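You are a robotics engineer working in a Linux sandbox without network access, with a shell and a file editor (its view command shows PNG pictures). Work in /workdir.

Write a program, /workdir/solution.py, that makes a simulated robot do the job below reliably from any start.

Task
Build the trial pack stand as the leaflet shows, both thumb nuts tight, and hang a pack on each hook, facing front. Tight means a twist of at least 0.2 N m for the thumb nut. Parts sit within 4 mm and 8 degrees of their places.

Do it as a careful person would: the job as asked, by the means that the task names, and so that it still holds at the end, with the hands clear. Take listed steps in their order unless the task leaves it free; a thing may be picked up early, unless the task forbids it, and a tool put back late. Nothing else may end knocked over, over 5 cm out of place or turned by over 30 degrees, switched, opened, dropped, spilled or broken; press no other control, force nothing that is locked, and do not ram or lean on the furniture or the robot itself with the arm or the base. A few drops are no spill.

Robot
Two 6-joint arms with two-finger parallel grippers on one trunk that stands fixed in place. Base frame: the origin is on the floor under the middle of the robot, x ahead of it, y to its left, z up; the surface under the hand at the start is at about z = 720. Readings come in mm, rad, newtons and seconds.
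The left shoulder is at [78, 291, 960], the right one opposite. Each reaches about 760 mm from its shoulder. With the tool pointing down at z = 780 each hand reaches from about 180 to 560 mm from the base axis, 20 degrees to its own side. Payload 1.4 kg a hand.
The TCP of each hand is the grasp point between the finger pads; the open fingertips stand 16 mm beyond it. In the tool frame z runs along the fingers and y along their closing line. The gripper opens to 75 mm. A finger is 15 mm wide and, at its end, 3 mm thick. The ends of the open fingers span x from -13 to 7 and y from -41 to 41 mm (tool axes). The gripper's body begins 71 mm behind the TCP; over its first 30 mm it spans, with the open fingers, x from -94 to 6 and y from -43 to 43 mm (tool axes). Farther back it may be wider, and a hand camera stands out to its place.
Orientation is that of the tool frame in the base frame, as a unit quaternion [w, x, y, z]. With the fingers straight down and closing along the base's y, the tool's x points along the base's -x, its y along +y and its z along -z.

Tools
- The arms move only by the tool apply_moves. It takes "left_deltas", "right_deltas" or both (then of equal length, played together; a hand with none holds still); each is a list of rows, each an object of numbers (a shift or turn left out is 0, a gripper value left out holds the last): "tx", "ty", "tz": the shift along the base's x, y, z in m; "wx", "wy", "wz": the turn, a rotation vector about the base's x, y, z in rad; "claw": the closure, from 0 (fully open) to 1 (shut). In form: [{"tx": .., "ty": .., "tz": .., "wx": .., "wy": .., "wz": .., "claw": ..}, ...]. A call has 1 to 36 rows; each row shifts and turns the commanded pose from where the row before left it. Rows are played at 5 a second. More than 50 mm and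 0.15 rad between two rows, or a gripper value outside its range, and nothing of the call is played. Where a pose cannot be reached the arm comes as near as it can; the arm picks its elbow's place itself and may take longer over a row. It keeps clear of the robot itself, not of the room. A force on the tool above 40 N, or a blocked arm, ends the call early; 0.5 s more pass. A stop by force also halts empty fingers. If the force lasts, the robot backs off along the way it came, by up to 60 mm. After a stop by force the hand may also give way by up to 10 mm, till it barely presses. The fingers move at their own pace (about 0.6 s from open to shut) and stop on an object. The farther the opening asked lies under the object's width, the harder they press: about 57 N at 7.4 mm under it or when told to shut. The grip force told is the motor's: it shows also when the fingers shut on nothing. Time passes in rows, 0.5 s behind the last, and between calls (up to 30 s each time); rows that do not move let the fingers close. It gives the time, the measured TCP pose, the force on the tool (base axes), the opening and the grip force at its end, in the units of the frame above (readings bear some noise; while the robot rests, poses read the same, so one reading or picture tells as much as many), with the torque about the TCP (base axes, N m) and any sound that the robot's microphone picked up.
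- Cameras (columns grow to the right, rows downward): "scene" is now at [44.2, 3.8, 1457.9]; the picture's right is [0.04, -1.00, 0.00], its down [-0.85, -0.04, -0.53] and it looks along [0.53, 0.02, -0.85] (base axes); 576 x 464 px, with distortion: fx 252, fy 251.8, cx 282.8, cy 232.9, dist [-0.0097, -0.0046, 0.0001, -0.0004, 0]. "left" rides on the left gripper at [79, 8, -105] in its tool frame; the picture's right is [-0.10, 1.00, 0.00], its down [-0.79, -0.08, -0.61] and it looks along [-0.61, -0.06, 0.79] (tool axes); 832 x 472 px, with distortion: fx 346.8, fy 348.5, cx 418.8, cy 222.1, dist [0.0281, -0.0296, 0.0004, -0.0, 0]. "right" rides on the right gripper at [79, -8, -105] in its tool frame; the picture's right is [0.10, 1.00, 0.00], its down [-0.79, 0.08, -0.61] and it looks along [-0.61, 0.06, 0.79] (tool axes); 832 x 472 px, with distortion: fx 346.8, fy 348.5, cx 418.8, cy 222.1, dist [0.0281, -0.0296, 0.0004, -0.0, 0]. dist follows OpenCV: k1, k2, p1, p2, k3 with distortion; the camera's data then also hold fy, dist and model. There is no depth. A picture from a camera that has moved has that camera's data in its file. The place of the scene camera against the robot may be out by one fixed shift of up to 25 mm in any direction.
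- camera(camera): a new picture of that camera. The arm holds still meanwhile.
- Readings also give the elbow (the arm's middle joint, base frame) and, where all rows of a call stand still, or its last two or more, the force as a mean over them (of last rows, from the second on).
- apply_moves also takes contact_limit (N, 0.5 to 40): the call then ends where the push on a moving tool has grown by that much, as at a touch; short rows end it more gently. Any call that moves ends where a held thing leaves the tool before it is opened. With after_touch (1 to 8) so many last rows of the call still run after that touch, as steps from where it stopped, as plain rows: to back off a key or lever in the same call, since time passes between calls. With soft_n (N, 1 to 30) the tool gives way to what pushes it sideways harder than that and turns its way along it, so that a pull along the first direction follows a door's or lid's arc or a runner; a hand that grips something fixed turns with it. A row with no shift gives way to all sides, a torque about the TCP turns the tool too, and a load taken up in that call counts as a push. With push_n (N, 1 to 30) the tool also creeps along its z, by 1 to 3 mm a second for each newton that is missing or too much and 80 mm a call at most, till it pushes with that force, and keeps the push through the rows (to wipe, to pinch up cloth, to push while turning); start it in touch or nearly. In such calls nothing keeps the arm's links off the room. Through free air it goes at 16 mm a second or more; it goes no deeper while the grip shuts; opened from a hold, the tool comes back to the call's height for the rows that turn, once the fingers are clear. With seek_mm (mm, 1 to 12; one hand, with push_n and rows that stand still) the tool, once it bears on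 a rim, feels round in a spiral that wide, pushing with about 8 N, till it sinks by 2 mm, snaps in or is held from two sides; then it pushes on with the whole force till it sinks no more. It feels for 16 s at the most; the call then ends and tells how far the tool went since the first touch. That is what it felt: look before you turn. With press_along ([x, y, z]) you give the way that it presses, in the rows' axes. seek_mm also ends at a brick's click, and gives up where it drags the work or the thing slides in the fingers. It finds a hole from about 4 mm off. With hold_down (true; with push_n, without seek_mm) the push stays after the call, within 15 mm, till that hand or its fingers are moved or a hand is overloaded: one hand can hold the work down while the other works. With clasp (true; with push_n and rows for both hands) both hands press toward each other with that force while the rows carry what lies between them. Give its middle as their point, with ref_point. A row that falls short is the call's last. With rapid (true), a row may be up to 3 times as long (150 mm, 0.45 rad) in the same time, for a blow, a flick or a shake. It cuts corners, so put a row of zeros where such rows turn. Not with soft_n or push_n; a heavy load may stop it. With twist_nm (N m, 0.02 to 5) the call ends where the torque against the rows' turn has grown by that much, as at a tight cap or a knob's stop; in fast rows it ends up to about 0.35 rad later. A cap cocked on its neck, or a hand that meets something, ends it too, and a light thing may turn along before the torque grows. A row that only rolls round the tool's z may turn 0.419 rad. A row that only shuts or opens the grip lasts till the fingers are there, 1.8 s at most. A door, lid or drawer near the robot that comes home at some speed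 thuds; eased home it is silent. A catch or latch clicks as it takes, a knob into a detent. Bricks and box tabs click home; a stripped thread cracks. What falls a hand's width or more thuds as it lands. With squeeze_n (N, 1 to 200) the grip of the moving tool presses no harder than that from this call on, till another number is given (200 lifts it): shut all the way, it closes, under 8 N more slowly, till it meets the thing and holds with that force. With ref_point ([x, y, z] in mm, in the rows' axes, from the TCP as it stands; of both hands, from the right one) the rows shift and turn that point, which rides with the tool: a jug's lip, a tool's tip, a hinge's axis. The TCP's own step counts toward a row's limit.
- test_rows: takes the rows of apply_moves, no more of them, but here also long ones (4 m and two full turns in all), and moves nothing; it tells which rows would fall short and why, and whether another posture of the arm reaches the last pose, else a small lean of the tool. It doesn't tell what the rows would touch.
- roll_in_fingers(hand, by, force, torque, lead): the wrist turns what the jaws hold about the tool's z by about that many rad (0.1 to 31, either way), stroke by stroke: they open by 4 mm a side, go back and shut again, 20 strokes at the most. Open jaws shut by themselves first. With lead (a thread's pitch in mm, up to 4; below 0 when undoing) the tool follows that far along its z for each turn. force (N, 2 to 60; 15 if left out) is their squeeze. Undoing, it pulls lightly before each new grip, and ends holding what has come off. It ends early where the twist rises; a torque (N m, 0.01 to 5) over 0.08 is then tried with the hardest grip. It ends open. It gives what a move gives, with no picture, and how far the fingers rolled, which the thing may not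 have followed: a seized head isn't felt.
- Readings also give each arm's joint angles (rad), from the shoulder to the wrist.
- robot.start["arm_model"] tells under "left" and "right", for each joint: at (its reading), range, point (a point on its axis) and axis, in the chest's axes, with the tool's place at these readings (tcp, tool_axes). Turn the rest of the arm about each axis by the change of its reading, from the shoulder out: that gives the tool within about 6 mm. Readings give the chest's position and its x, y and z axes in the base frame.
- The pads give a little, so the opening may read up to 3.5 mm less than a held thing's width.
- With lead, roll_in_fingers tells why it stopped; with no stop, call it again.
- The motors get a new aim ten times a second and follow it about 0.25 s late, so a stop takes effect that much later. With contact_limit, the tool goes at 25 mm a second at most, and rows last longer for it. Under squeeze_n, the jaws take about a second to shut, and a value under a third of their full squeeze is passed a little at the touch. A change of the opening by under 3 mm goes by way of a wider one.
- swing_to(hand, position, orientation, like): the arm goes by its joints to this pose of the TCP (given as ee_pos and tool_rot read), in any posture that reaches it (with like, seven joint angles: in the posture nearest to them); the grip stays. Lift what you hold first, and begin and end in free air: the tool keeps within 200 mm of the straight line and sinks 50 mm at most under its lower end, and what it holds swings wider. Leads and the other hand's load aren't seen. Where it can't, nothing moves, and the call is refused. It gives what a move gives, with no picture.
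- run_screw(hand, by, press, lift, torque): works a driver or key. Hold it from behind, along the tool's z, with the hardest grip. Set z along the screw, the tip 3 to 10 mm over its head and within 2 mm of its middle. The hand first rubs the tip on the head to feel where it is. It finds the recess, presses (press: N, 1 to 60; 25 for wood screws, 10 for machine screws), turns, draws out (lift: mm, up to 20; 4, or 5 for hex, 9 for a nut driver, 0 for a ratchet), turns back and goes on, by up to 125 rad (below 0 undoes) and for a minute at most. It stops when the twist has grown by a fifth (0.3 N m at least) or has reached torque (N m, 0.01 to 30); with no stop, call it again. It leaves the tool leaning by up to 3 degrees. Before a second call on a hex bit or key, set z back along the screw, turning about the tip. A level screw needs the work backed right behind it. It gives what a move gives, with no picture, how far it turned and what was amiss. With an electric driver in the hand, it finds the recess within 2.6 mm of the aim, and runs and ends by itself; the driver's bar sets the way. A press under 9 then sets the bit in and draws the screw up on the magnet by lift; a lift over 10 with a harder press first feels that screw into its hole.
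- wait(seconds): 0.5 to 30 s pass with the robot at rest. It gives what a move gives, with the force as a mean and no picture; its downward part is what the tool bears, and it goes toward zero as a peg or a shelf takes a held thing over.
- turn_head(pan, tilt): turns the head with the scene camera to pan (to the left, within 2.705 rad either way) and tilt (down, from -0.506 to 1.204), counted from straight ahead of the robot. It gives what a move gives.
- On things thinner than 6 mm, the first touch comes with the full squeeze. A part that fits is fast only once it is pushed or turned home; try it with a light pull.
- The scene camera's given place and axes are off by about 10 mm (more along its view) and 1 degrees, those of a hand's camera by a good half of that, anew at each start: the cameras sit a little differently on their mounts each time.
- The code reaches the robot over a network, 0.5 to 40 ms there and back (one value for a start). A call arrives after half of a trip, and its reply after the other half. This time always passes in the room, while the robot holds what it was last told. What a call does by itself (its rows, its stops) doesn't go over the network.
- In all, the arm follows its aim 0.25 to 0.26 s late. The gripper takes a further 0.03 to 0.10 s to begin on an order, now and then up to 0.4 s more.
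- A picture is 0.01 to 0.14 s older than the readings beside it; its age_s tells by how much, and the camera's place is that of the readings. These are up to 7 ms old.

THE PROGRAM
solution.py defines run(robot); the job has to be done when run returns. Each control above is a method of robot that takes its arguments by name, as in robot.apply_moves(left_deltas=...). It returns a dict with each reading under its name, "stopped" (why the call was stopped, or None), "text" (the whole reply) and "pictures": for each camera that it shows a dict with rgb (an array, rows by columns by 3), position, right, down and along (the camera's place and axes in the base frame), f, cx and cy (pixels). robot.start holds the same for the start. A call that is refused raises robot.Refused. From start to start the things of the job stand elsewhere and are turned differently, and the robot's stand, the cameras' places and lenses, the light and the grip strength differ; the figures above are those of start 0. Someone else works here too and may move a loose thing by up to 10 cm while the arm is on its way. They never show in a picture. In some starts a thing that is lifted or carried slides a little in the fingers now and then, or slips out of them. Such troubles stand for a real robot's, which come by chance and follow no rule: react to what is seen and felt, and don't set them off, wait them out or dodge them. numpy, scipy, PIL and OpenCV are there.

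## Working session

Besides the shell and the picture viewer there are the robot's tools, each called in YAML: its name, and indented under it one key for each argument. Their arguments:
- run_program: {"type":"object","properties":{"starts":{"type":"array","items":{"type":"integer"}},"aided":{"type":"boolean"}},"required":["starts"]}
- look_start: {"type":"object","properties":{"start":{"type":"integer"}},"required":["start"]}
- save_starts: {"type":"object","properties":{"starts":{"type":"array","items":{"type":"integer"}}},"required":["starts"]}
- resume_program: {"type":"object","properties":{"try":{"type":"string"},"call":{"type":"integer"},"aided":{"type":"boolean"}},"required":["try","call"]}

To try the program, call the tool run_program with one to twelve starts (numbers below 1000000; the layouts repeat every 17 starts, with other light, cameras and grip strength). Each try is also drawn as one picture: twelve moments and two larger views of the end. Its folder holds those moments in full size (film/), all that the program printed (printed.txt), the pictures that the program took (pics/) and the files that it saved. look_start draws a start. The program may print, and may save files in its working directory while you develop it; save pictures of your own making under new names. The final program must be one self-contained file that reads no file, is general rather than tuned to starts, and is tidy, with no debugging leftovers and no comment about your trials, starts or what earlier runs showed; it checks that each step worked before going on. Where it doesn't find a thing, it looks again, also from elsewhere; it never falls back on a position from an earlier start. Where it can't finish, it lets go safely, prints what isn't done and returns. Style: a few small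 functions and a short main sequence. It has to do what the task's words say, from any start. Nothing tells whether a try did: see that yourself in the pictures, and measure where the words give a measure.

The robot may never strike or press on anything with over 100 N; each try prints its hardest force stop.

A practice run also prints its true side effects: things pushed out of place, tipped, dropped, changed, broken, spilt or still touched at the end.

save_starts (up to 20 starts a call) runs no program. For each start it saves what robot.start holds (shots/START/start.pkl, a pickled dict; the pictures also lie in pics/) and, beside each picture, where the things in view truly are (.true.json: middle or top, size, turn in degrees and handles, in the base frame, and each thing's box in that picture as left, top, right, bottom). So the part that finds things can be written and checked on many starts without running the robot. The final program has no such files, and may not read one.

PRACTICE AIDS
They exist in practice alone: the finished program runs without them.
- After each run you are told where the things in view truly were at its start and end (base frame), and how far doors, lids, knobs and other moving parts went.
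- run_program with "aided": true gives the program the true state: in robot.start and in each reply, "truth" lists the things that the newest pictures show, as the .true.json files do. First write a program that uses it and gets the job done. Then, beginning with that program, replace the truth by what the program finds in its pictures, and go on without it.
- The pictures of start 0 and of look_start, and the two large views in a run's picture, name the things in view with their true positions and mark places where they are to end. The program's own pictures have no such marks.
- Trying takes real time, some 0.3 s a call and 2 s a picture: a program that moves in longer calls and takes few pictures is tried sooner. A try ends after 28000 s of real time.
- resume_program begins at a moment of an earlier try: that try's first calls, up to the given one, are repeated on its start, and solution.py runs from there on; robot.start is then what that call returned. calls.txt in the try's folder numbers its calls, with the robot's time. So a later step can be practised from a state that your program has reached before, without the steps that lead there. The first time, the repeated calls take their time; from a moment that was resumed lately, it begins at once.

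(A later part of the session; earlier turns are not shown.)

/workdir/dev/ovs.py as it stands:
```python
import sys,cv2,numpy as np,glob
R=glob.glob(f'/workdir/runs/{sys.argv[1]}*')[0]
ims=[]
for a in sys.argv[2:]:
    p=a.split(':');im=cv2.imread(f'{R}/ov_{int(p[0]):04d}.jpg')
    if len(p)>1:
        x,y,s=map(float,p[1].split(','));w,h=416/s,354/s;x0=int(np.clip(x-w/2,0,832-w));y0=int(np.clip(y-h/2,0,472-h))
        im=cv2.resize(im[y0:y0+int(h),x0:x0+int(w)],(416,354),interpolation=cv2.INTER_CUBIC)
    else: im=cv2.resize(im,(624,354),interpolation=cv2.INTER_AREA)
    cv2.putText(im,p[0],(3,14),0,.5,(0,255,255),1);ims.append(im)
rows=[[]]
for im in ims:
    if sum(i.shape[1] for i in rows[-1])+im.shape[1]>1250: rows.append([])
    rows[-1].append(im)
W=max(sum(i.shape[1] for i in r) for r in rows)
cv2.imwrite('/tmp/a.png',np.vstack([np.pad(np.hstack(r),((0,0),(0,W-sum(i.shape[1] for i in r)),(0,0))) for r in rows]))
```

```bash
cd /workdir/dev; for s in 68 71 73 76 83 86; do echo == $s; grep -n -B6 -A3 "!!\|force" ../runs/060_start$s/log.txt | cut -c1-210 | head -64; done
```

```text
== 68
127-238s #74 glide left [331.8  67.  766.1]
128-    #75 apply l n1 [  1.2  -0.9 -20.    0.2  -0.2   0.2] {'contact_limit': 22} [331.0, 59.9, 784.4] F [1.9, -1.6, -0.7] w 46.9 Tz -0.04 0.0 
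129-    #76 apply l n1 [  1.8  -2.1 -18.   -0.1  -0.5   0.1] {'contact_limit': 22} [332.3, 57.4, 767.6] F [1.4, -0.5, 0.2] w 46.9 Tz 0.01 0.0 
130-   -> 1.45
131-   #77 left camera basb:76 holh:84 grep:88 firh:85 firn:0 lefp:- sup68
132-    #78 apply l n3 [ 0.1  0.1 40.   0.   0.   0. ]  [333.1, 55.8, 806.3] F [1.4, -0.3, -2.7] w 46.9 Tz -0.02 0.0 
133:  !! grasp the first nut is not where it was
134-==== checkpoint setback call 78
135-245s #78 recover
136-245s #78 set_base
== 71
925-    #548 apply r n1 [ 0.   0.   0.   0.   0.  -2.5]  [428.7, -128.7, 899.7] F [-5.8, -3.3, -0.7] w 25.8 Tz 0.33 52.1 
926-    #549 apply r n1 [ 0.   0.   0.   0.   0.  -2.5]  [428.8, -129.0, 899.9] F [3.2, 2.4, 1.4] w 25.8 Tz 0.4 51.8 
927-    #550 apply r n1 [ 0.   0.   0.   0.   0.  -2.5]  [428.5, -128.7, 899.8] F [-7.6, -5.4, 0.0] w 25.8 Tz 0.45 52.2 
928-    #551 apply r n2 [0. 0. 0. 0. 0. 0.]  [428.5, -128.9, 900.2] F [-1.7, -0.6, 0.0] w 42.8 Tz 0.04 0.1 
929-    #552 apply r n3 [ 0.3 -0.4 40.   0.   0.   0. ]  [430.7, -127.6, 937.0] F [-0.1, 0.4, -2.8] w 42.8 Tz 0.03 0.0 
930-   #553 right camera basb:90 blup:83 rigp:81 secn:73 barb:78 sup79
931:  !! fit the second nut has not come tight
932-==== checkpoint setback call 553
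933-1720s #553 recover
934-==== checkpoint second nut call 553
== 73
409-    #266 apply l n5 [ 27.4 -51.7  -1.    0.8   0.9  12.4]  [340.3, 89.8, 750.5] F [-11.8, 8.6, 14.2] w 21.8 Tz -0.2 50.8 
410-   #267 left camera basb:77 holh:84 firh:76 sup67
411-    #268 apply l n6 [ 31.6 -53.9  -0.4   0.3  -1.2  13.7]  [372.0, 34.9, 748.4] F [-8.1, 7.7, 10.7] w 21.3 Tz -0.38 51.1 
412-   #269 left camera holh:78 basb:82 lefp:65 secn:87 sup74
413-    #270 apply l n5 [ 21.6 -49.7   2.   -0.   -0.2  10.5]  [395.5, -9.3, 748.1] F [-3.7, 10.8, 10.0] w 21.6 Tz -0.43 51.2 
414-   #271 left camera holh:71 basb:79 sech:76 firh:77 secn:82 thih:89 sup69
415:    #272 apply l n5 [ 16.5 -56.5   2.5  -0.6   0.5   8.7]  [396.3, -11.4, 746.8] F [1.3, 2.5, 1.1] w 22.1 Tz -0.23 52.0 stopped in row 3 (left hand): the force on the tool passed its limit at 40 N (the read
416-673s #272 let_go left grip(p40 w21.2 b5)
417-    #273 apply l n2 [0. 0. 0. 0. 0. 0.] {'squeeze_n': 200} [396.6, -11.9, 746.6] F [-1.0, 1.6, 0.7] w 40.9 Tz -0.03 0.0 
418-    #274 apply l n5 [-24.2  30.4  52.1   0.    0.    0. ]  [373.5, 17.9, 797.6] F [2.0, -3.2, -2.0] w 40.9 Tz 0.06 0.1 
== 76
708-1059s #401 plan second nut  [ 0.1  0.  18. ] 
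709-1061s #401 grasp second nut right grip(p10 w27 b10)
710-1061s #401 travel left [ 135.2  506.7 1000. ]
711-    #403 apply l n17 [-341.9  335.3   61.1    9.7    0.5  -17.1]  [129.5, 525.1, 1001.6] F [2.3, 3.2, 3.0] w 43.2 Tz 0.03 0.1 
712-1066s #403 travel right [228.9 104.9 803.7] 
713-   TEST right hand would fall short: row 17 (row 17: the arm would meet the robot's body; short by 5.0 mm and 0.0 rad; no clear posture reaches the last pose from here; it does with the tool turned by [-0.2
714:  !! travel the robot is in its own way
715-==== checkpoint setback call 404
716-1066s #404 recover
717-==== checkpoint second nut call 404
--
732-1076s #410 start_nut second nut
733-1076s #410 fetch second nut
734-1076s #410 plan second nut  [ 0.1  0.  18. ] 
735-1079s #410 grasp second nut left grip(p0 w27 b9)
736-1079s #410 travel left [230.8 117.  804. ] 
737-   TEST left hand would fall short: row 9 (row 9: the arm would meet the robot's body; short by 2.0 mm and 0.087 rad; no clear posture reaches the last pose from here; it does with the tool turned by [-0.03
738:  !! travel the robot is in its own way
739-==== checkpoint setback call 411
740-1082s #411 recover
741-==== checkpoint second nut call 411
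--
897-   TRUE bar [439.0, 73.0, 872.0] -102.0 2 err [ 0.1 -6.7 -1.3] -102.4
898-    #501 apply r n4 [  0.   0. -12.   0.   0.   0.]  [411.9, -42.5, 902.1] F [4.7, 2.7, 7.5] w 25.9 Tz 0.06 59.0 
899-1277s #501 travel left [ 135.2  506.7 1000. ]
900-    #503 apply l n18 [-102.9  482.6    2.4   -7.6   27.2  102.5]  [130.1, 523.3, 1004.3] F [0.5, 0.8, 0.1] w 74.9 Tz 0.08 0.0 
901-   -> False
902-    #504 apply r n30 [  1.   -4.2  -1.3  -4.5  -3.4 231.9]  [414.1, -46.5, 903.0] F [1.8, 3.6, 9.6] w 25.9 Tz -0.06 59.4 
903:  !! start_nut the thread of the second nut has not caught
904-==== checkpoint setback call 504
905-1297s #504 recover
906-1297s #504 check_load right
== 83
113-   -> 0.72
114-    #68 apply l n2 [0. 0. 0. 0. 0. 0.] {'squeeze_n': 200} [430.9, -34.1, 738.5] F [-0.3, 0.6, 0.7] w 5.4 Tz -0.04 50.4 
115-244s #68 glide left [430.7 -28.7 783. ]
116-    #69 apply l n1 [-0.3  0.1 15.   0.   0.  -0. ]  [429.7, -32.8, 750.1] F [1.3, -0.8, -3.3] w 5.4 Tz -0.05 51.0 
117-    #70 apply l n1 [ 0.8 -0.9 18.2 -0.2 -0.2 -0.1]  [431.1, -33.2, 768.0] F [2.8, -1.3, -4.0] w 6.5 Tz -0.07 0.0 
118-    #71 apply l n1 [-0.8 -0.2 15.2 -0.3 -0.2 -0.1]  [431.6, -34.0, 782.9] F [1.9, -0.9, -0.2] w 0.0 Tz -0.02 39.2 stopped in row 1 (left hand): the held thing left the tool; the commanded pose is now the me
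119:  !! glide the arm was stopped: stopped in row 1 (left hand): the held thing left the tool; the commanded pose is now the measured one
120-==== checkpoint setback call 71
121-247s #71 recover
122-247s #71 check_load left
123:  !! check_load the bar has slipped out of the hand
124-247s #71 set_base
125-247s #71 examine base
126-247s #71 travel left [ 135.2  506.7 1000. ]
--
157-387s #90 plan bar  [0. 0. 0.] 
158-388s #90 grasp bar left grip(p30 w6 b7)
159-388s #90 travel left [431.4   4.  796. ] 
160-    #92 apply l n6 [ 71.2 -36.2 -51.9  -0.2   3.7 -44. ]  [432.9, 1.3, 796.1] F [-7.1, 3.9, 2.1] w 26.2 Tz 0.07 0.1 
161-   #93 left camera holh:83 basb:85 barb:2 lefp:80 firh:85 sech:72 rigp:86 thih:71 sup75
162-    #94 apply l n1 [-0.1  6.5 11.2  0.   0.   0. ]  [433.1, 7.1, 805.4] F [6.6, -4.6, -2.6] w 26.2 Tz 0.06 0.1 
163:  !! grasp the bar is not where it was
164-==== checkpoint setback call 94
165-416s #94 recover
166-416s #94 set_base
--
1407-   -> 3.45
1408-2422s #844 check_load right
1409-   #845 right camera holh:86 basb:80 thih:85 sup81
1410-2424s #845 plan third hook  [ 0.4  0.2 32. ] 
1411-2424s #845 present right
1412-2424s #845 travel right [431.3 -52.7 933.5]
1413:  !! travel a pose is out of reach
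1414-==== checkpoint setback call 845
1415-2424s #845 recover
1416-2424s #845 check_load right
--
1419-2427s #846 fit third hook
1420-2427s #846 keep_track
1421-2427s #846 fetch third hook
1422-2427s #846 plan third hook  [ 0.4  0.1 32. ] 
1423-2427s #846 present right
1424-2427s #846 travel right [431.4 -52.6 933.3]
1425:  !! travel a pose is out of reach
1426-==== checkpoint setback call 846
1427-2427s #846 recover
1428-2427s #846 check_load right
--
1431-2430s #847 fit third hook
1432-2430s #847 keep_track
1433-2430s #847 fetch third hook
1434-2430s #847 plan third hook  [ 0.4  0.1 32. ] 
1435-2430s #847 present right
1436-2430s #847 travel right [431.3 -52.6 933.2]
1437:  !! travel a pose is out of reach
1438-==== checkpoint setback call 847
1439-2430s #847 recover
1440-2430s #847 check_load right
--
1443-2432s #848 fit third hook
1444-2432s #848 keep_track
1445-2432s #848 fetch third hook
1446-2432s #848 plan third hook  [ 0.4  0.1 32. ] 
1447-2432s #848 present right
== 86
260-484s #164 check_load left
261-   #165 left camera thih:85 holh:78 lefp:80
262-488s #165 plan left post  [ 0.  -0.1 42. ] 
263-491s #165 present left
264-491s #165 travel left [447.1 160.6 888.6]
265-    #167 apply l n24 [ 56.  323.5   6.8   0.1  -1.7  73.5]  [423.2, -99.6, 951.4] F [-4.7, 5.3, -1.5] w 0.0 Tz 0.04 42.0 stopped in row 9 (left hand): the held thing left the tool; the commanded pose is now
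266:  !! travel the arm was stopped: stopped in row 9 (left hand): the held thing left the tool; the commanded pose is now the measured one
267-==== checkpoint setback call 167
268-495s #167 recover
269-495s #167 check_load left
270:  !! check_load the left post has slipped out of the hand
271-==== checkpoint left post call 167
272-496s #167 fit left post
273-496s #167 examine base
```

```bash
cd /workdir/dev; sed -n 415p ../runs/060_start73/log.txt; sed -n 395,408p ../runs/060_start73/log.txt | cut -c1-200;  sed -n 905,990p ../runs/060_start71/log.txt | cut -c1-170; sed -n 865,935p ../runs/060_start76/log.txt | cut -c1-170
```

```text
    #272 apply l n5 [ 16.5 -56.5   2.5  -0.6   0.5   8.7]  [396.3, -11.4, 746.8] F [1.3, 2.5, 1.1] w 22.1 Tz -0.23 52.0 stopped in row 3 (left hand): the force on the tool passed its limit at 40 N (the readings are from after the stop); the commanded pose is now the measured one
644s #255 glide left [327.8 156.8 769.1]
    #256 apply l n1 [  0.4 -12.  -15.   -0.3  -0.3  -0.2] {'contact_limit': 22} [325.5, 167.5, 788.6] F [0.4, 1.3, 2.3] w 40.6 Tz -0.01 0.1 
    #257 apply l n1 [  0.1 -12.5 -16.1  -0.2   0.2   0. ] {'contact_limit': 22} [325.9, 154.5, 772.9] F [-0.7, 0.6, 1.8] w 40.6 Tz 0.02 0.0 
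   -> 0.8
   #258 left camera basb:85 sup76
648s #258 glide left [327.  139.3 748.5]
    #259 apply l n1 [ -1.   -8.6 -10.3   0.2   0.1  -0. ] {'contact_limit': 22} [324.2, 145.1, 762.6] F [1.7, 1.0, 1.4] w 40.6 Tz -0.06 0.1 
    #260 apply l n1 [ -0.3  -7.8 -10.3   0.7   0.1   0.1] {'contact_limit': 22} [323.2, 137.3, 751.5] F [-1.7, 2.0, 1.7] w 40.6 Tz -0.04 0.0 
    #261 apply l n1 [ 0.5  0.1  0.5  0.  -0.3 -0. ] {'contact_limit': 22} [323.6, 137.8, 751.1] F [0.6, -0.7, -0.1] w 40.6 Tz 0.05 0.1 
    #262 apply l n1 [ 0.2 -0.3  0.8 -0.2 -0.2 -0.2] {'contact_limit': 22} [323.5, 137.4, 752.0] F [3.8, 0.1, -4.3] w 40.6 Tz -0.02 0.0 
    #263 apply l n1 [ 0.3 -0.   0.2 -0.1 -0.1 -0.2] {'contact_limit': 22} [325.1, 137.2, 752.6] F [-0.7, -0.2, -1.2] w 40.6 Tz 0.03 0.1 
    #264 apply l n1 [-0.8  0.1 -0.2 -0.1  0.1 -0. ] {'contact_limit': 22} [324.0, 137.7, 752.0] F [-1.2, -0.8, 1.9] w 40.6 Tz 0.06 0.1 
   -> 0.46
    #265 apply l n2 [0. 0. 0. 0. 0. 0.] {'squeeze_n': 200} [324.3, 137.6, 752.2] F [-1.6, 0.1, 1.1] w 21.6 Tz 0.07 50.8 
    #532 apply r n2 [0. 0. 0. 0. 0. 0.]  [430.5, -122.1, 902.0] F [-0.2, -0.4, -1.1] w 42.8 Tz 0.02 0.1 
    #533 apply r n29 [ -2.6  -5.8   7.6  15.2  -1.4 230.5]  [426.6, -128.8, 909.9] F [6.0, 3.4, 0.5] w 42.8 Tz -0.04 0.0 
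   #534 right camera basb:88 blup:85 barb:73 rigp:72 lefp:67 firn:83 secn:61 holh:91 sup83
1683s #534 glide right [ 428.2 -115.5  902.4]
    #535 apply r n1 [  1.3   1.3 -10.1   0.2  -0.1   1.4]  [428.5, -128.1, 900.8] F [-6.2, -2.6, -0.3] w 42.8 Tz -0.07 0.0 
   -> 1.32
    #536 apply r n2 [0. 0. 0. 0. 0. 0.] {'squeeze_n': 200} [428.9, -127.2, 900.6] F [4.0, 1.6, 3.4] w 25.8 Tz 0.0 51.8 
    #537 apply r n30 [   0.9    3.3    1.4  -15.3    1.1 -231.8] {'twist_nm': 0.15} [427.9, -125.5, 905.0] F [1.4, 1.2, 1.9] w 25.8 Tz -0.11 52.1 stopped in row 14 (right
    #538 apply r n2 [0. 0. 0. 0. 0. 0.]  [427.0, -125.9, 904.7] F [-0.1, -0.2, -0.5] w 42.8 Tz -0.06 0.0 
    #539 apply r n12 [ 0.8 -1.9  4.5  6.6  0.2 92.7]  [428.1, -128.3, 907.6] F [4.9, 4.8, 1.0] w 42.8 Tz -0.11 0.0 
   #540 right camera basb:85 barb:69 blup:84 rigp:74 lefp:68 firn:84 secn:64 holh:89 sup81
1702s #540 glide right [ 429.  -115.7  902.4]
    #541 apply r n1 [ 1.6  0.5 -7.6  0.2 -0.3 -0.2]  [429.9, -127.6, 902.9] F [1.1, 0.9, 2.5] w 42.8 Tz 0.02 0.0 
    #542 apply r n1 [-0.2 -0.1 -2.  -0.1  0.1 -0.1]  [429.4, -128.1, 900.3] F [1.2, 1.4, 1.6] w 42.8 Tz 0.0 0.0 
   -> 0.56
    #543 apply r n2 [0. 0. 0. 0. 0. 0.] {'squeeze_n': 200} [429.6, -128.3, 899.5] F [-5.5, -2.4, -0.6] w 25.8 Tz 0.03 51.5 
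    #544 apply r n1 [ 0.   0.   0.   0.   0.  -2.5]  [429.8, -128.0, 899.5] F [-6.1, -4.6, -0.2] w 25.8 Tz 0.22 52.1 
    #545 apply r n1 [ 0.   0.   0.   0.   0.  -2.5]  [428.9, -127.7, 899.5] F [-7.0, -4.9, 0.8] w 25.8 Tz 0.3 52.1 
    #546 apply r n1 [ 0.   0.   0.   0.   0.  -2.5]  [429.1, -128.8, 899.5] F [5.2, 2.9, 3.1] w 25.8 Tz 0.32 51.6 
    #547 apply r n1 [ 0.   0.   0.   0.   0.  -2.5]  [429.1, -128.9, 899.6] F [4.3, 2.7, 0.8] w 25.8 Tz 0.37 52.4 
    #548 apply r n1 [ 0.   0.   0.   0.   0.  -2.5]  [428.7, -128.7, 899.7] F [-5.8, -3.3, -0.7] w 25.8 Tz 0.33 52.1 
    #549 apply r n1 [ 0.   0.   0.   0.   0.  -2.5]  [428.8, -129.0, 899.9] F [3.2, 2.4, 1.4] w 25.8 Tz 0.4 51.8 
    #550 apply r n1 [ 0.   0.   0.   0.   0.  -2.5]  [428.5, -128.7, 899.8] F [-7.6, -5.4, 0.0] w 25.8 Tz 0.45 52.2 
    #551 apply r n2 [0. 0. 0. 0. 0. 0.]  [428.5, -128.9, 900.2] F [-1.7, -0.6, 0.0] w 42.8 Tz 0.04 0.1 
    #552 apply r n3 [ 0.3 -0.4 40.   0.   0.   0. ]  [430.7, -127.6, 937.0] F [-0.1, 0.4, -2.8] w 42.8 Tz 0.03 0.0 
   #553 right camera basb:90 blup:83 rigp:81 secn:73 barb:78 sup79
  !! fit the second nut has not come tight
==== checkpoint setback call 553
1720s #553 recover
==== checkpoint second nut call 553
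1720s #553 fit second nut
1720s #553 examine base
1720s #553 travel right [ 135.2 -506.7 1000. ]
    #555 apply r n29 [-282.6 -368.8   61.6   -2.3   -1.8 -195.2]  [147.8, -497.4, 1001.5] F [1.6, -3.6, 2.2] w 42.8 Tz 0.06 0.1 
1726s #555 travel left [325.4  76.5 854.7] 
    #557 apply l n30 [ 184.3 -410.3 -150.5    4.2  -21.7 -114.5]  [330.0, 80.5, 850.4] F [-0.9, -0.1, 1.9] w 74.5 Tz 0.0 0.0 
   #558 left camera basb:81 blup:71 barb:75 lefp:75 rigp:68 firn:84 sup72
   ray az -46 el -39 d 272
1734s #558 keep_track
1734s #558 examine second nut
1734s #558 travel left [ 135.2  506.7 1000. ]
    #560 apply l n30 [-186.3  411.2  149.    -4.2   22.1  114.4]  [144.6, 491.9, 997.0] F [-0.2, -1.2, -3.9] w 74.5 Tz -0.03 0.0 
1740s #560 travel right [ 394.6 -149.3  966.2] 
    #562 apply r n23 [246.5 341.3 -40.4  -3.9 -24.4 113.7]  [393.1, -156.2, 960.8] F [-3.5, -1.8, -0.1] w 74.8 Tz 0.02 0.2 
   #563 right camera basb:93 barb:80 lefp:79 rigp:63 secn:63 firn:87 sup83
   ray az 45 el -38 d 201
1746s #563 examine second nut
1746s #563 travel right [ 379.6 -129.4  965.7] 
    #565 apply r n4 [-11.8  18.5  -1.5  -2.4  -0.6 -28.8]  [381.2, -137.0, 959.0] F [5.3, 1.5, 1.1] w 74.8 Tz 0.05 0.0 
   #566 right camera barb:75 basb:85 lefp:71 rigp:73 secn:73 firn:85 sup79
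   ray az 16 el -38 d 200
1749s #566 travel right [ 427.7 -114.8  931.2] 
    #568 apply r n23 [ 45.2  10.8 -31.4 -37.7  16.6 121.9]  [428.0, -127.2, 930.5] F [0.9, -0.1, 2.5] w 42.8 Tz -0.03 0.0 
   #569 right camera basb:89 blup:86 barb:71 rigp:79 lefp:74 secn:75 firn:82 holh:89 sup83
    #570 apply r n2 [0. 0. 0. 0. 0. 0.]  [427.8, -127.2, 930.2] F [-0.7, -0.5, 1.8] w 42.8 Tz -0.02 0.1 
    #571 apply r n1 [ -0.1  -0.2 -23.7  -0.2  -0.1   0.3]  [427.9, -126.8, 906.7] F [-0.6, -0.1, 2.4] w 42.8 Tz -0.01 0.1 
   #572 right camera basb:89 blup:85 barb:73 rigp:80 lefp:69 secn:79 firn:84 holh:92 sup86
1758s #572 glide right [ 428.1 -114.9  899. ]
    #573 apply r n1 [ -0.2   0.5 -10.8  -0.3   0.3   0.3]  [426.2, -126.6, 895.7] F [0.4, -0.7, 2.4] w 42.8 Tz -0.02 0.1 
   -> 1.66
    #574 apply r n2 [0. 0. 0. 0. 0. 0.] {'squeeze_n': 200} [426.4, -126.2, 895.7] F [-0.5, -0.1, 2.4] w 25.3 Tz 0.01 51.5 
    #575 apply r n30 [   3.     1.9    2.8  -15.3    0.3 -231.9] {'twist_nm': 0.15} [426.8, -126.6, 896.4] F [5.5, 3.2, 1.8] w 25.3 Tz -0.24 52.0 stopped in row 3 (right 
    #576 apply r n2 [0. 0. 0. 0. 0. 0.]  [426.0, -126.9, 895.2] F [3.8, 1.3, 0.0] w 43.2 Tz -0.07 0.1 
    #577 apply r n1 [ 1.8 -0.3 10.8  0.3 -0.6  2.1]  [428.5, -126.4, 905.6] F [6.9, 4.2, 0.2] w 43.2 Tz -0.02 0.0 
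   #578 right camera basb:85 barb:69 blup:85 rigp:82 lefp:67 holh:91 secn:79 firn:81 firh:97 sup82
1767s #578 glide right [ 428.1 -115.6  899.9]
    #579 apply r n1 [-0.8 -1.3 -8.2  0.  -0.1 -0.2]  [426.9, -127.8, 897.9] F [3.7, 2.1, 0.3] w 43.2 Tz -0.07 0.1 
   -> 1.1
    #580 apply r n2 [0. 0. 0. 0. 0. 0.] {'squeeze_n': 200} [426.8, -127.5, 897.1] F [4.5, 3.1, 0.7] w 25.3 Tz -0.05 51.9 
    #581 apply r n1 [ 0.   0.   0.   0.   0.  -2.5]  [427.4, -127.5, 897.4] F [5.9, 2.7, 0.9] w 25.3 Tz 0.41 52.3 
    #582 apply r n1 [ 0.   0.   0.   0.   0.  -2.5]  [427.1, -127.4, 897.2] F [-4.2, -1.4, 0.1] w 25.3 Tz 0.48 51.3 
    #583 apply r n2 [0. 0. 0. 0. 0. 0.]  [426.5, -127.9, 898.3] F [-3.3, -1.8, -1.3] w 43.2 Tz 0.07 0.1 
    #584 apply r n3 [ 0.5 -0.3 40.   0.   0.   0. ]  [428.5, -127.4, 936.2] F [0.7, 0.7, -2.1] w 43.2 Tz 0.06 0.0 
   #585 right camera basb:90 blup:85 barb:70 rigp:87 lefp:74 secn:80 firn:88 holh:- sup86
   TRUE second nut [428.0, -117.0, 886.0] 95.0 0 err [-0.9  2.4 -0.5] -90.4
REL second nut [-0.3  0.1  2.   1.9 -0.7 -0.5] sd [0.3 0.3 0.8 0.6 0.6 2.1]
==== checkpoint first hook call 585
1776s #585 fit first hook
1776s #585 keep_track
1776s #585 fetch first hook
1776s #585 plan first hook  [ 0.9 -0.1 32. ] 
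1776s #585 grasp first hook right grip(p0 w12.6 b11)
1776s #585 travel right [ 427.1 -263.5  838.1] 
    #587 apply r n28 [   1.  -138.2  -97.2    1.5    5.5 -209.8]  [429.5, -265.6, 842.0] F [2.6, 0.2, 1.5] w 33.4 Tz 0.05 0.1 
   #588 right camera holh:87 firh:70 sech:83 thih:93
1783s #588 glide right [ 427.6 -263.9  800.1]
    #482 apply r n1 [-0.3  0.6 -3.5 -0.1 -0.2 -0.1]  [412.6, -44.0, 907.7] F [0.0, -0.7, 1.9] w 25.9 Tz -0.04 58.8 
    step [-0.6  0.4  4. ] [-1.1  0.2  0.4] sd 0.66
    #483 apply r n1 [-0.2  0.2 -3.5 -0.1 -0.3 -0.1]  [412.9, -43.9, 904.1] F [4.5, 4.0, 5.0] w 25.9 Tz 0.05 59.3 
    step [-0.8  0.9  0.3] [-0.2  0.2  0.4] sd 0.70
    #484 apply r n1 [-0.5  0.2 -3.5 -0.   0.   0. ]  [412.4, -44.0, 903.2] F [4.3, 3.2, 10.4] w 25.9 Tz 0.06 58.5 
    step [-0.5  0.5 -0.6] [-0.   0.1  0.6] sd 0.70
    #485 apply r n1 [-0.2  0.2 -3.5 -0.   0.  -0. ]  [412.0, -44.2, 902.2] F [1.4, 1.2, 12.7] w 25.9 Tz 0.03 59.1 
    step [-0.3  0.2 -1.6] [0.2 0.1 0.6] sd 0.72
    #486 apply r n1 [-0.1  0.3 -3.5 -0.   0.  -0. ]  [411.9, -44.8, 901.4] F [0.9, 2.0, 17.0] w 25.9 Tz 0.03 59.2 
    step [ 0.4  0.4 -2.5] [ 0.5 -0.1  0.6] sd 0.72
   -> 8.2
   #487 left camera barb:74 rigp:70 basb:92 secn:- sup85
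1222s #487 check_load right
   #488 right camera holh:83 basb:81 barb:67 lefp:67 rigp:88 thih:79 sech:82 firh:81 secn:93 firn:86 sup83
   GLANCE [ 0.   0.2 -2.3] [ 1.2 -0.4  0.7] sd 0.87 ERR [-0.9  0.2 -0.3]
1224s #488 travel left [ 135.2  506.7 1000. ]
    #490 apply l n22 [-282.7  323.7  -23.    16.6   45.   154.8]  [128.3, 520.1, 1001.8] F [0.3, 3.6, 3.4] w 74.9 Tz -0.06 0.1 
    #491 apply r n28 [   0.1   -0.6   -1.3    6.7    4.6 -223.6] {'twist_nm': 0.15} [410.4, -42.8, 900.3] F [-2.5, -5.2, 14.0] w 25.9 Tz 0.05 58.9 
    #492 apply r n1 [0.  0.  8.2 0.  0.  0. ]  [411.1, -42.6, 901.7] F [-5.4, -4.6, 3.5] w 25.9 Tz 0.06 59.4 
1257s #492 has_caught right second nut
    #493 apply r n1 [0. 0. 3. 0. 0. 0.]  [410.9, -42.2, 903.0] F [-6.0, -4.6, -1.9] w 25.9 Tz 0.05 59.1 
    #494 apply r n1 [0. 0. 3. 0. 0. 0.]  [411.7, -41.8, 904.2] F [-0.9, -1.0, -1.5] w 25.9 Tz 0.04 58.6 
    #495 apply r n1 [0. 0. 3. 0. 0. 0.]  [411.7, -41.9, 905.8] F [-3.7, -3.3, -3.6] w 25.9 Tz 0.01 59.1 
    #496 apply r n1 [0. 0. 3. 0. 0. 0.]  [412.3, -42.2, 908.4] F [-8.0, -4.4, -6.6] w 25.9 Tz 0.07 58.7 
1261s #496 travel left [241.1  46.8 992.2] 
    #498 apply l n18 [ 105.3 -482.    -0.2    7.7  -27.1 -101.8]  [230.3, 40.1, 999.9] F [0.8, 0.3, 2.2] w 74.9 Tz -0.04 0.0 
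   #499 left camera barb:62 holh:83 rigp:76 thih:72 firn:76 sech:71 basb:66 lefp:73 secn:59 firh:75 sup66
   ray az -31 el -22 d 350
   WATCH [-0.8 -1.9  1.7] [ -0.2  -1.4 137.3] sd 5.02 ERR [-0.5  0.7  4.7]
   #500 right camera basb:77 rigp:65 barb:74 secn:87 sup82
   PULLED [-1.7 -1.9 10.4]
   TRUE second nut [412.0, -46.0, 897.0] 6.0 1 err [-0.4 -4.4  1. ] 32.9
   TRUE bar [439.0, 73.0, 872.0] -102.0 2 err [ 0.1 -6.7 -1.3] -102.4
    #501 apply r n4 [  0.   0. -12.   0.   0.   0.]  [411.9, -42.5, 902.1] F [4.7, 2.7, 7.5] w 25.9 Tz 0.06 59.0 
1277s #501 travel left [ 135.2  506.7 1000. ]
    #503 apply l n18 [-102.9  482.6    2.4   -7.6   27.2  102.5]  [130.1, 523.3, 1004.3] F [0.5, 0.8, 0.1] w 74.9 Tz 0.08 0.0 
   -> False
    #504 apply r n30 [  1.   -4.2  -1.3  -4.5  -3.4 231.9]  [414.1, -46.5, 903.0] F [1.8, 3.6, 9.6] w 25.9 Tz -0.06 59.4 
  !! start_nut the thread of the second nut has not caught
==== checkpoint setback call 504
1297s #504 recover
1297s #504 check_load right
   #505 right camera holh:85 basb:84 barb:70 rigp:79 thih:80 sech:82 firh:81 lefp:68 secn:93 sup80
1299s #505 glide right [412.6 -52.  912.9]
    #506 apply r n1 [-0.4  0.3  6.1  0.2  0.5 -4.2]  [413.8, -47.5, 905.2] F [-6.9, -5.1, -1.9] w 25.9 Tz 0.04 59.2 
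    #507 apply r n1 [-0.6  1.7 10.   0.2  0.2 -4.7]  [412.7, -46.1, 914.4] F [-4.0, -3.9, -2.6] w 25.9 Tz 0.02 59.6 
    #508 apply r n1 [0.3 0.3 0.6 0.  0.2 0. ]  [412.9, -45.3, 915.4] F [-4.2, -4.5, -2.2] w 25.9 Tz 0.05 58.7 
   -> 0.58
==== checkpoint second nut call 508
1303s #508 fit second nut
1303s #508 keep_track
1303s #508 start_nut second nut
1303s #508 fetch second nut
1303s #508 plan second nut  [ 0.1  0.2 18. ] 
1307s #508 present right
1307s #508 travel right [412.7 -51.8 927.9]
    #510 apply r n1 [ 0.3 -0.3 14.9  0.   0.2 -0.8]  [413.3, -46.6, 929.7] F [-1.8, -2.3, -2.9] w 25.9 Tz 0.02 59.3 
1311s #510 check_load right
   #511 right camera basb:84 holh:85 barb:69 rigp:75 lefp:73 thih:79 firh:79 sech:82 firn:87 secn:89 sup83
1380s #511 engage right   
1380s #511 watch right 
1380s #511 travel left [ 411.   144.8 1000.2] 
    #513 apply l n23 [ 279.5 -377.9    1.1  -14.4  -43.8 -156.4]  [409.1, 144.0, 1006.0] F [-5.9, -0.2, -2.4] w 74.9 Tz 0.06 0.0 
   #514 left camera barb:69 rigp:64 secn:88 basb:-
   ray az -91 el -23 d 350
   WATCH [ 0.6  1.1 26.6] [-0.1 -0.2  0.1] sd 1.09 ERR [-1.5  1.2  2.6]
1499s #514 travel left [ 358.6  144.6 1079.9] 
    #516 apply l n3 [-52.   -1.3  79.3  13.5   2.1  15.7]  [357.1, 141.2, 1083.9] F [-0.1, -0.1, -3.2] w 74.9 Tz -0.05 0.0 
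   #517 left camera barb:72 basb:84 rigp:75 secn:90 sup84
   ray az -76 el -38 d 403
   WATCH [ 0.5  1.1 26.7] [-0.  -0.2  0.1] sd 0.98 ERR [-1.6  1.3  2.7]
```

```bash
cd /workdir/dev; grep -n "drag_base\|base_way" ../runs/060_start73/log.txt | cut -c1-200; sed -n 419,440p ../runs/060_start73/log.txt | cut -c1-180; python3 ovs.py 060_start73 269 271 277 279 2>&1 | tail -1; ls ../runs/060_start73/film; grep -n "^27[0-4]\b" ../runs/060_start73/calls.txt | cut -c1-250
```

```text
64:174s #33 base_way
281:470s #169 drag_base  
350:584s #221 drag_base  
390:639s #252 drag_base  
425:679s #277 base_way
426:684s #277 drag_base  
470:748s #312 drag_base  
675s #274 examine base
675s #274 travel left [424.4 119.7 876.6] 
    #276 apply l n9 [50.1 98.4 80.6 13.7 18.  22.9]  [420.4, 116.9, 880.3] F [1.5, -0.7, 1.0] w 75.0 Tz -0.06 0.2 
   #277 left camera basb:89 holh:85 barb:83 lefp:78 secn:91 sup84
   ray az -35 el -51 d 285
679s #277 keep_track
679s #277 base_way
684s #277 drag_base  
684s #277 grasp base right grip(p20 w21.2 b5)
684s #277 travel left [ 135.2  506.7 1000. ]
    #279 apply l n19 [-275.1  393.2  120.    -3.     9.3  100.7]  [148.0, 510.4, 997.6] F [1.8, 3.6, 2.1] w 75.0 Tz 0.02 0.0 
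691s #279 travel right [380.8 -20.6 810.6] 
    #281 apply r n25 [ 237.7  475.  -192.3   -4.5  -12.4  105.1]  [381.8, -27.7, 809.6] F [-1.1, 0.7, 1.7] w 41.4 Tz -0.03 0.1 
   #282 right camera basb:83 barb:79 holh:- sup77
697s #282 glide right [391.9 -13.4 774.8]
    #283 apply r n1 [  6.4   3.2 -18.4  -0.2  -0.1  -0.3] {'contact_limit': 22} [386.8, -25.1, 789.5] F [-5.0, -5.2, 2.3] w 41.4 Tz 0.02 0.0 
    #284 apply r n1 [  7.6   4.  -16.7  -0.3  -0.3  -0.2] {'contact_limit': 22} [394.5, -20.7, 773.0] F [-4.8, -4.4, 2.4] w 41.4 Tz 0.03 0.0 
   -> 0.75
   #285 right camera basb:78 orap:80 blup:74 barb:78 sup70
702s #285 glide right [399.3  -7.9 749.5]
    #286 apply r n1 [  3.9   2.6 -12.6   0.1  -0.    0.1] {'contact_limit': 22} [398.9, -18.0, 760.5] F [-5.0, -3.3, 1.2] w 41.4 Tz 0.02 0.1 
    #287 apply r n1 [  3.3   2.5 -12.8   0.2  -0.    0.3] {'contact_limit': 22} [402.4, -16.7, 748.2] F [-4.5, -3.4, 1.8] w 41.4 Tz -0.04 0.1 

00_0s.png
01_51s.png
02_104s.png
03_147s.png
04_218s.png
05_341s.png
06_476s.png
07_732s.png
08_856s.png
09_1008s.png
10_1249s.png
11_1459s.png
270:270 375.7 s apply_moves
271:271 375.7 s camera
272:272 378.1 s apply_moves
273:273 379.2 s apply_moves
274:274 380.7 s apply_moves
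```

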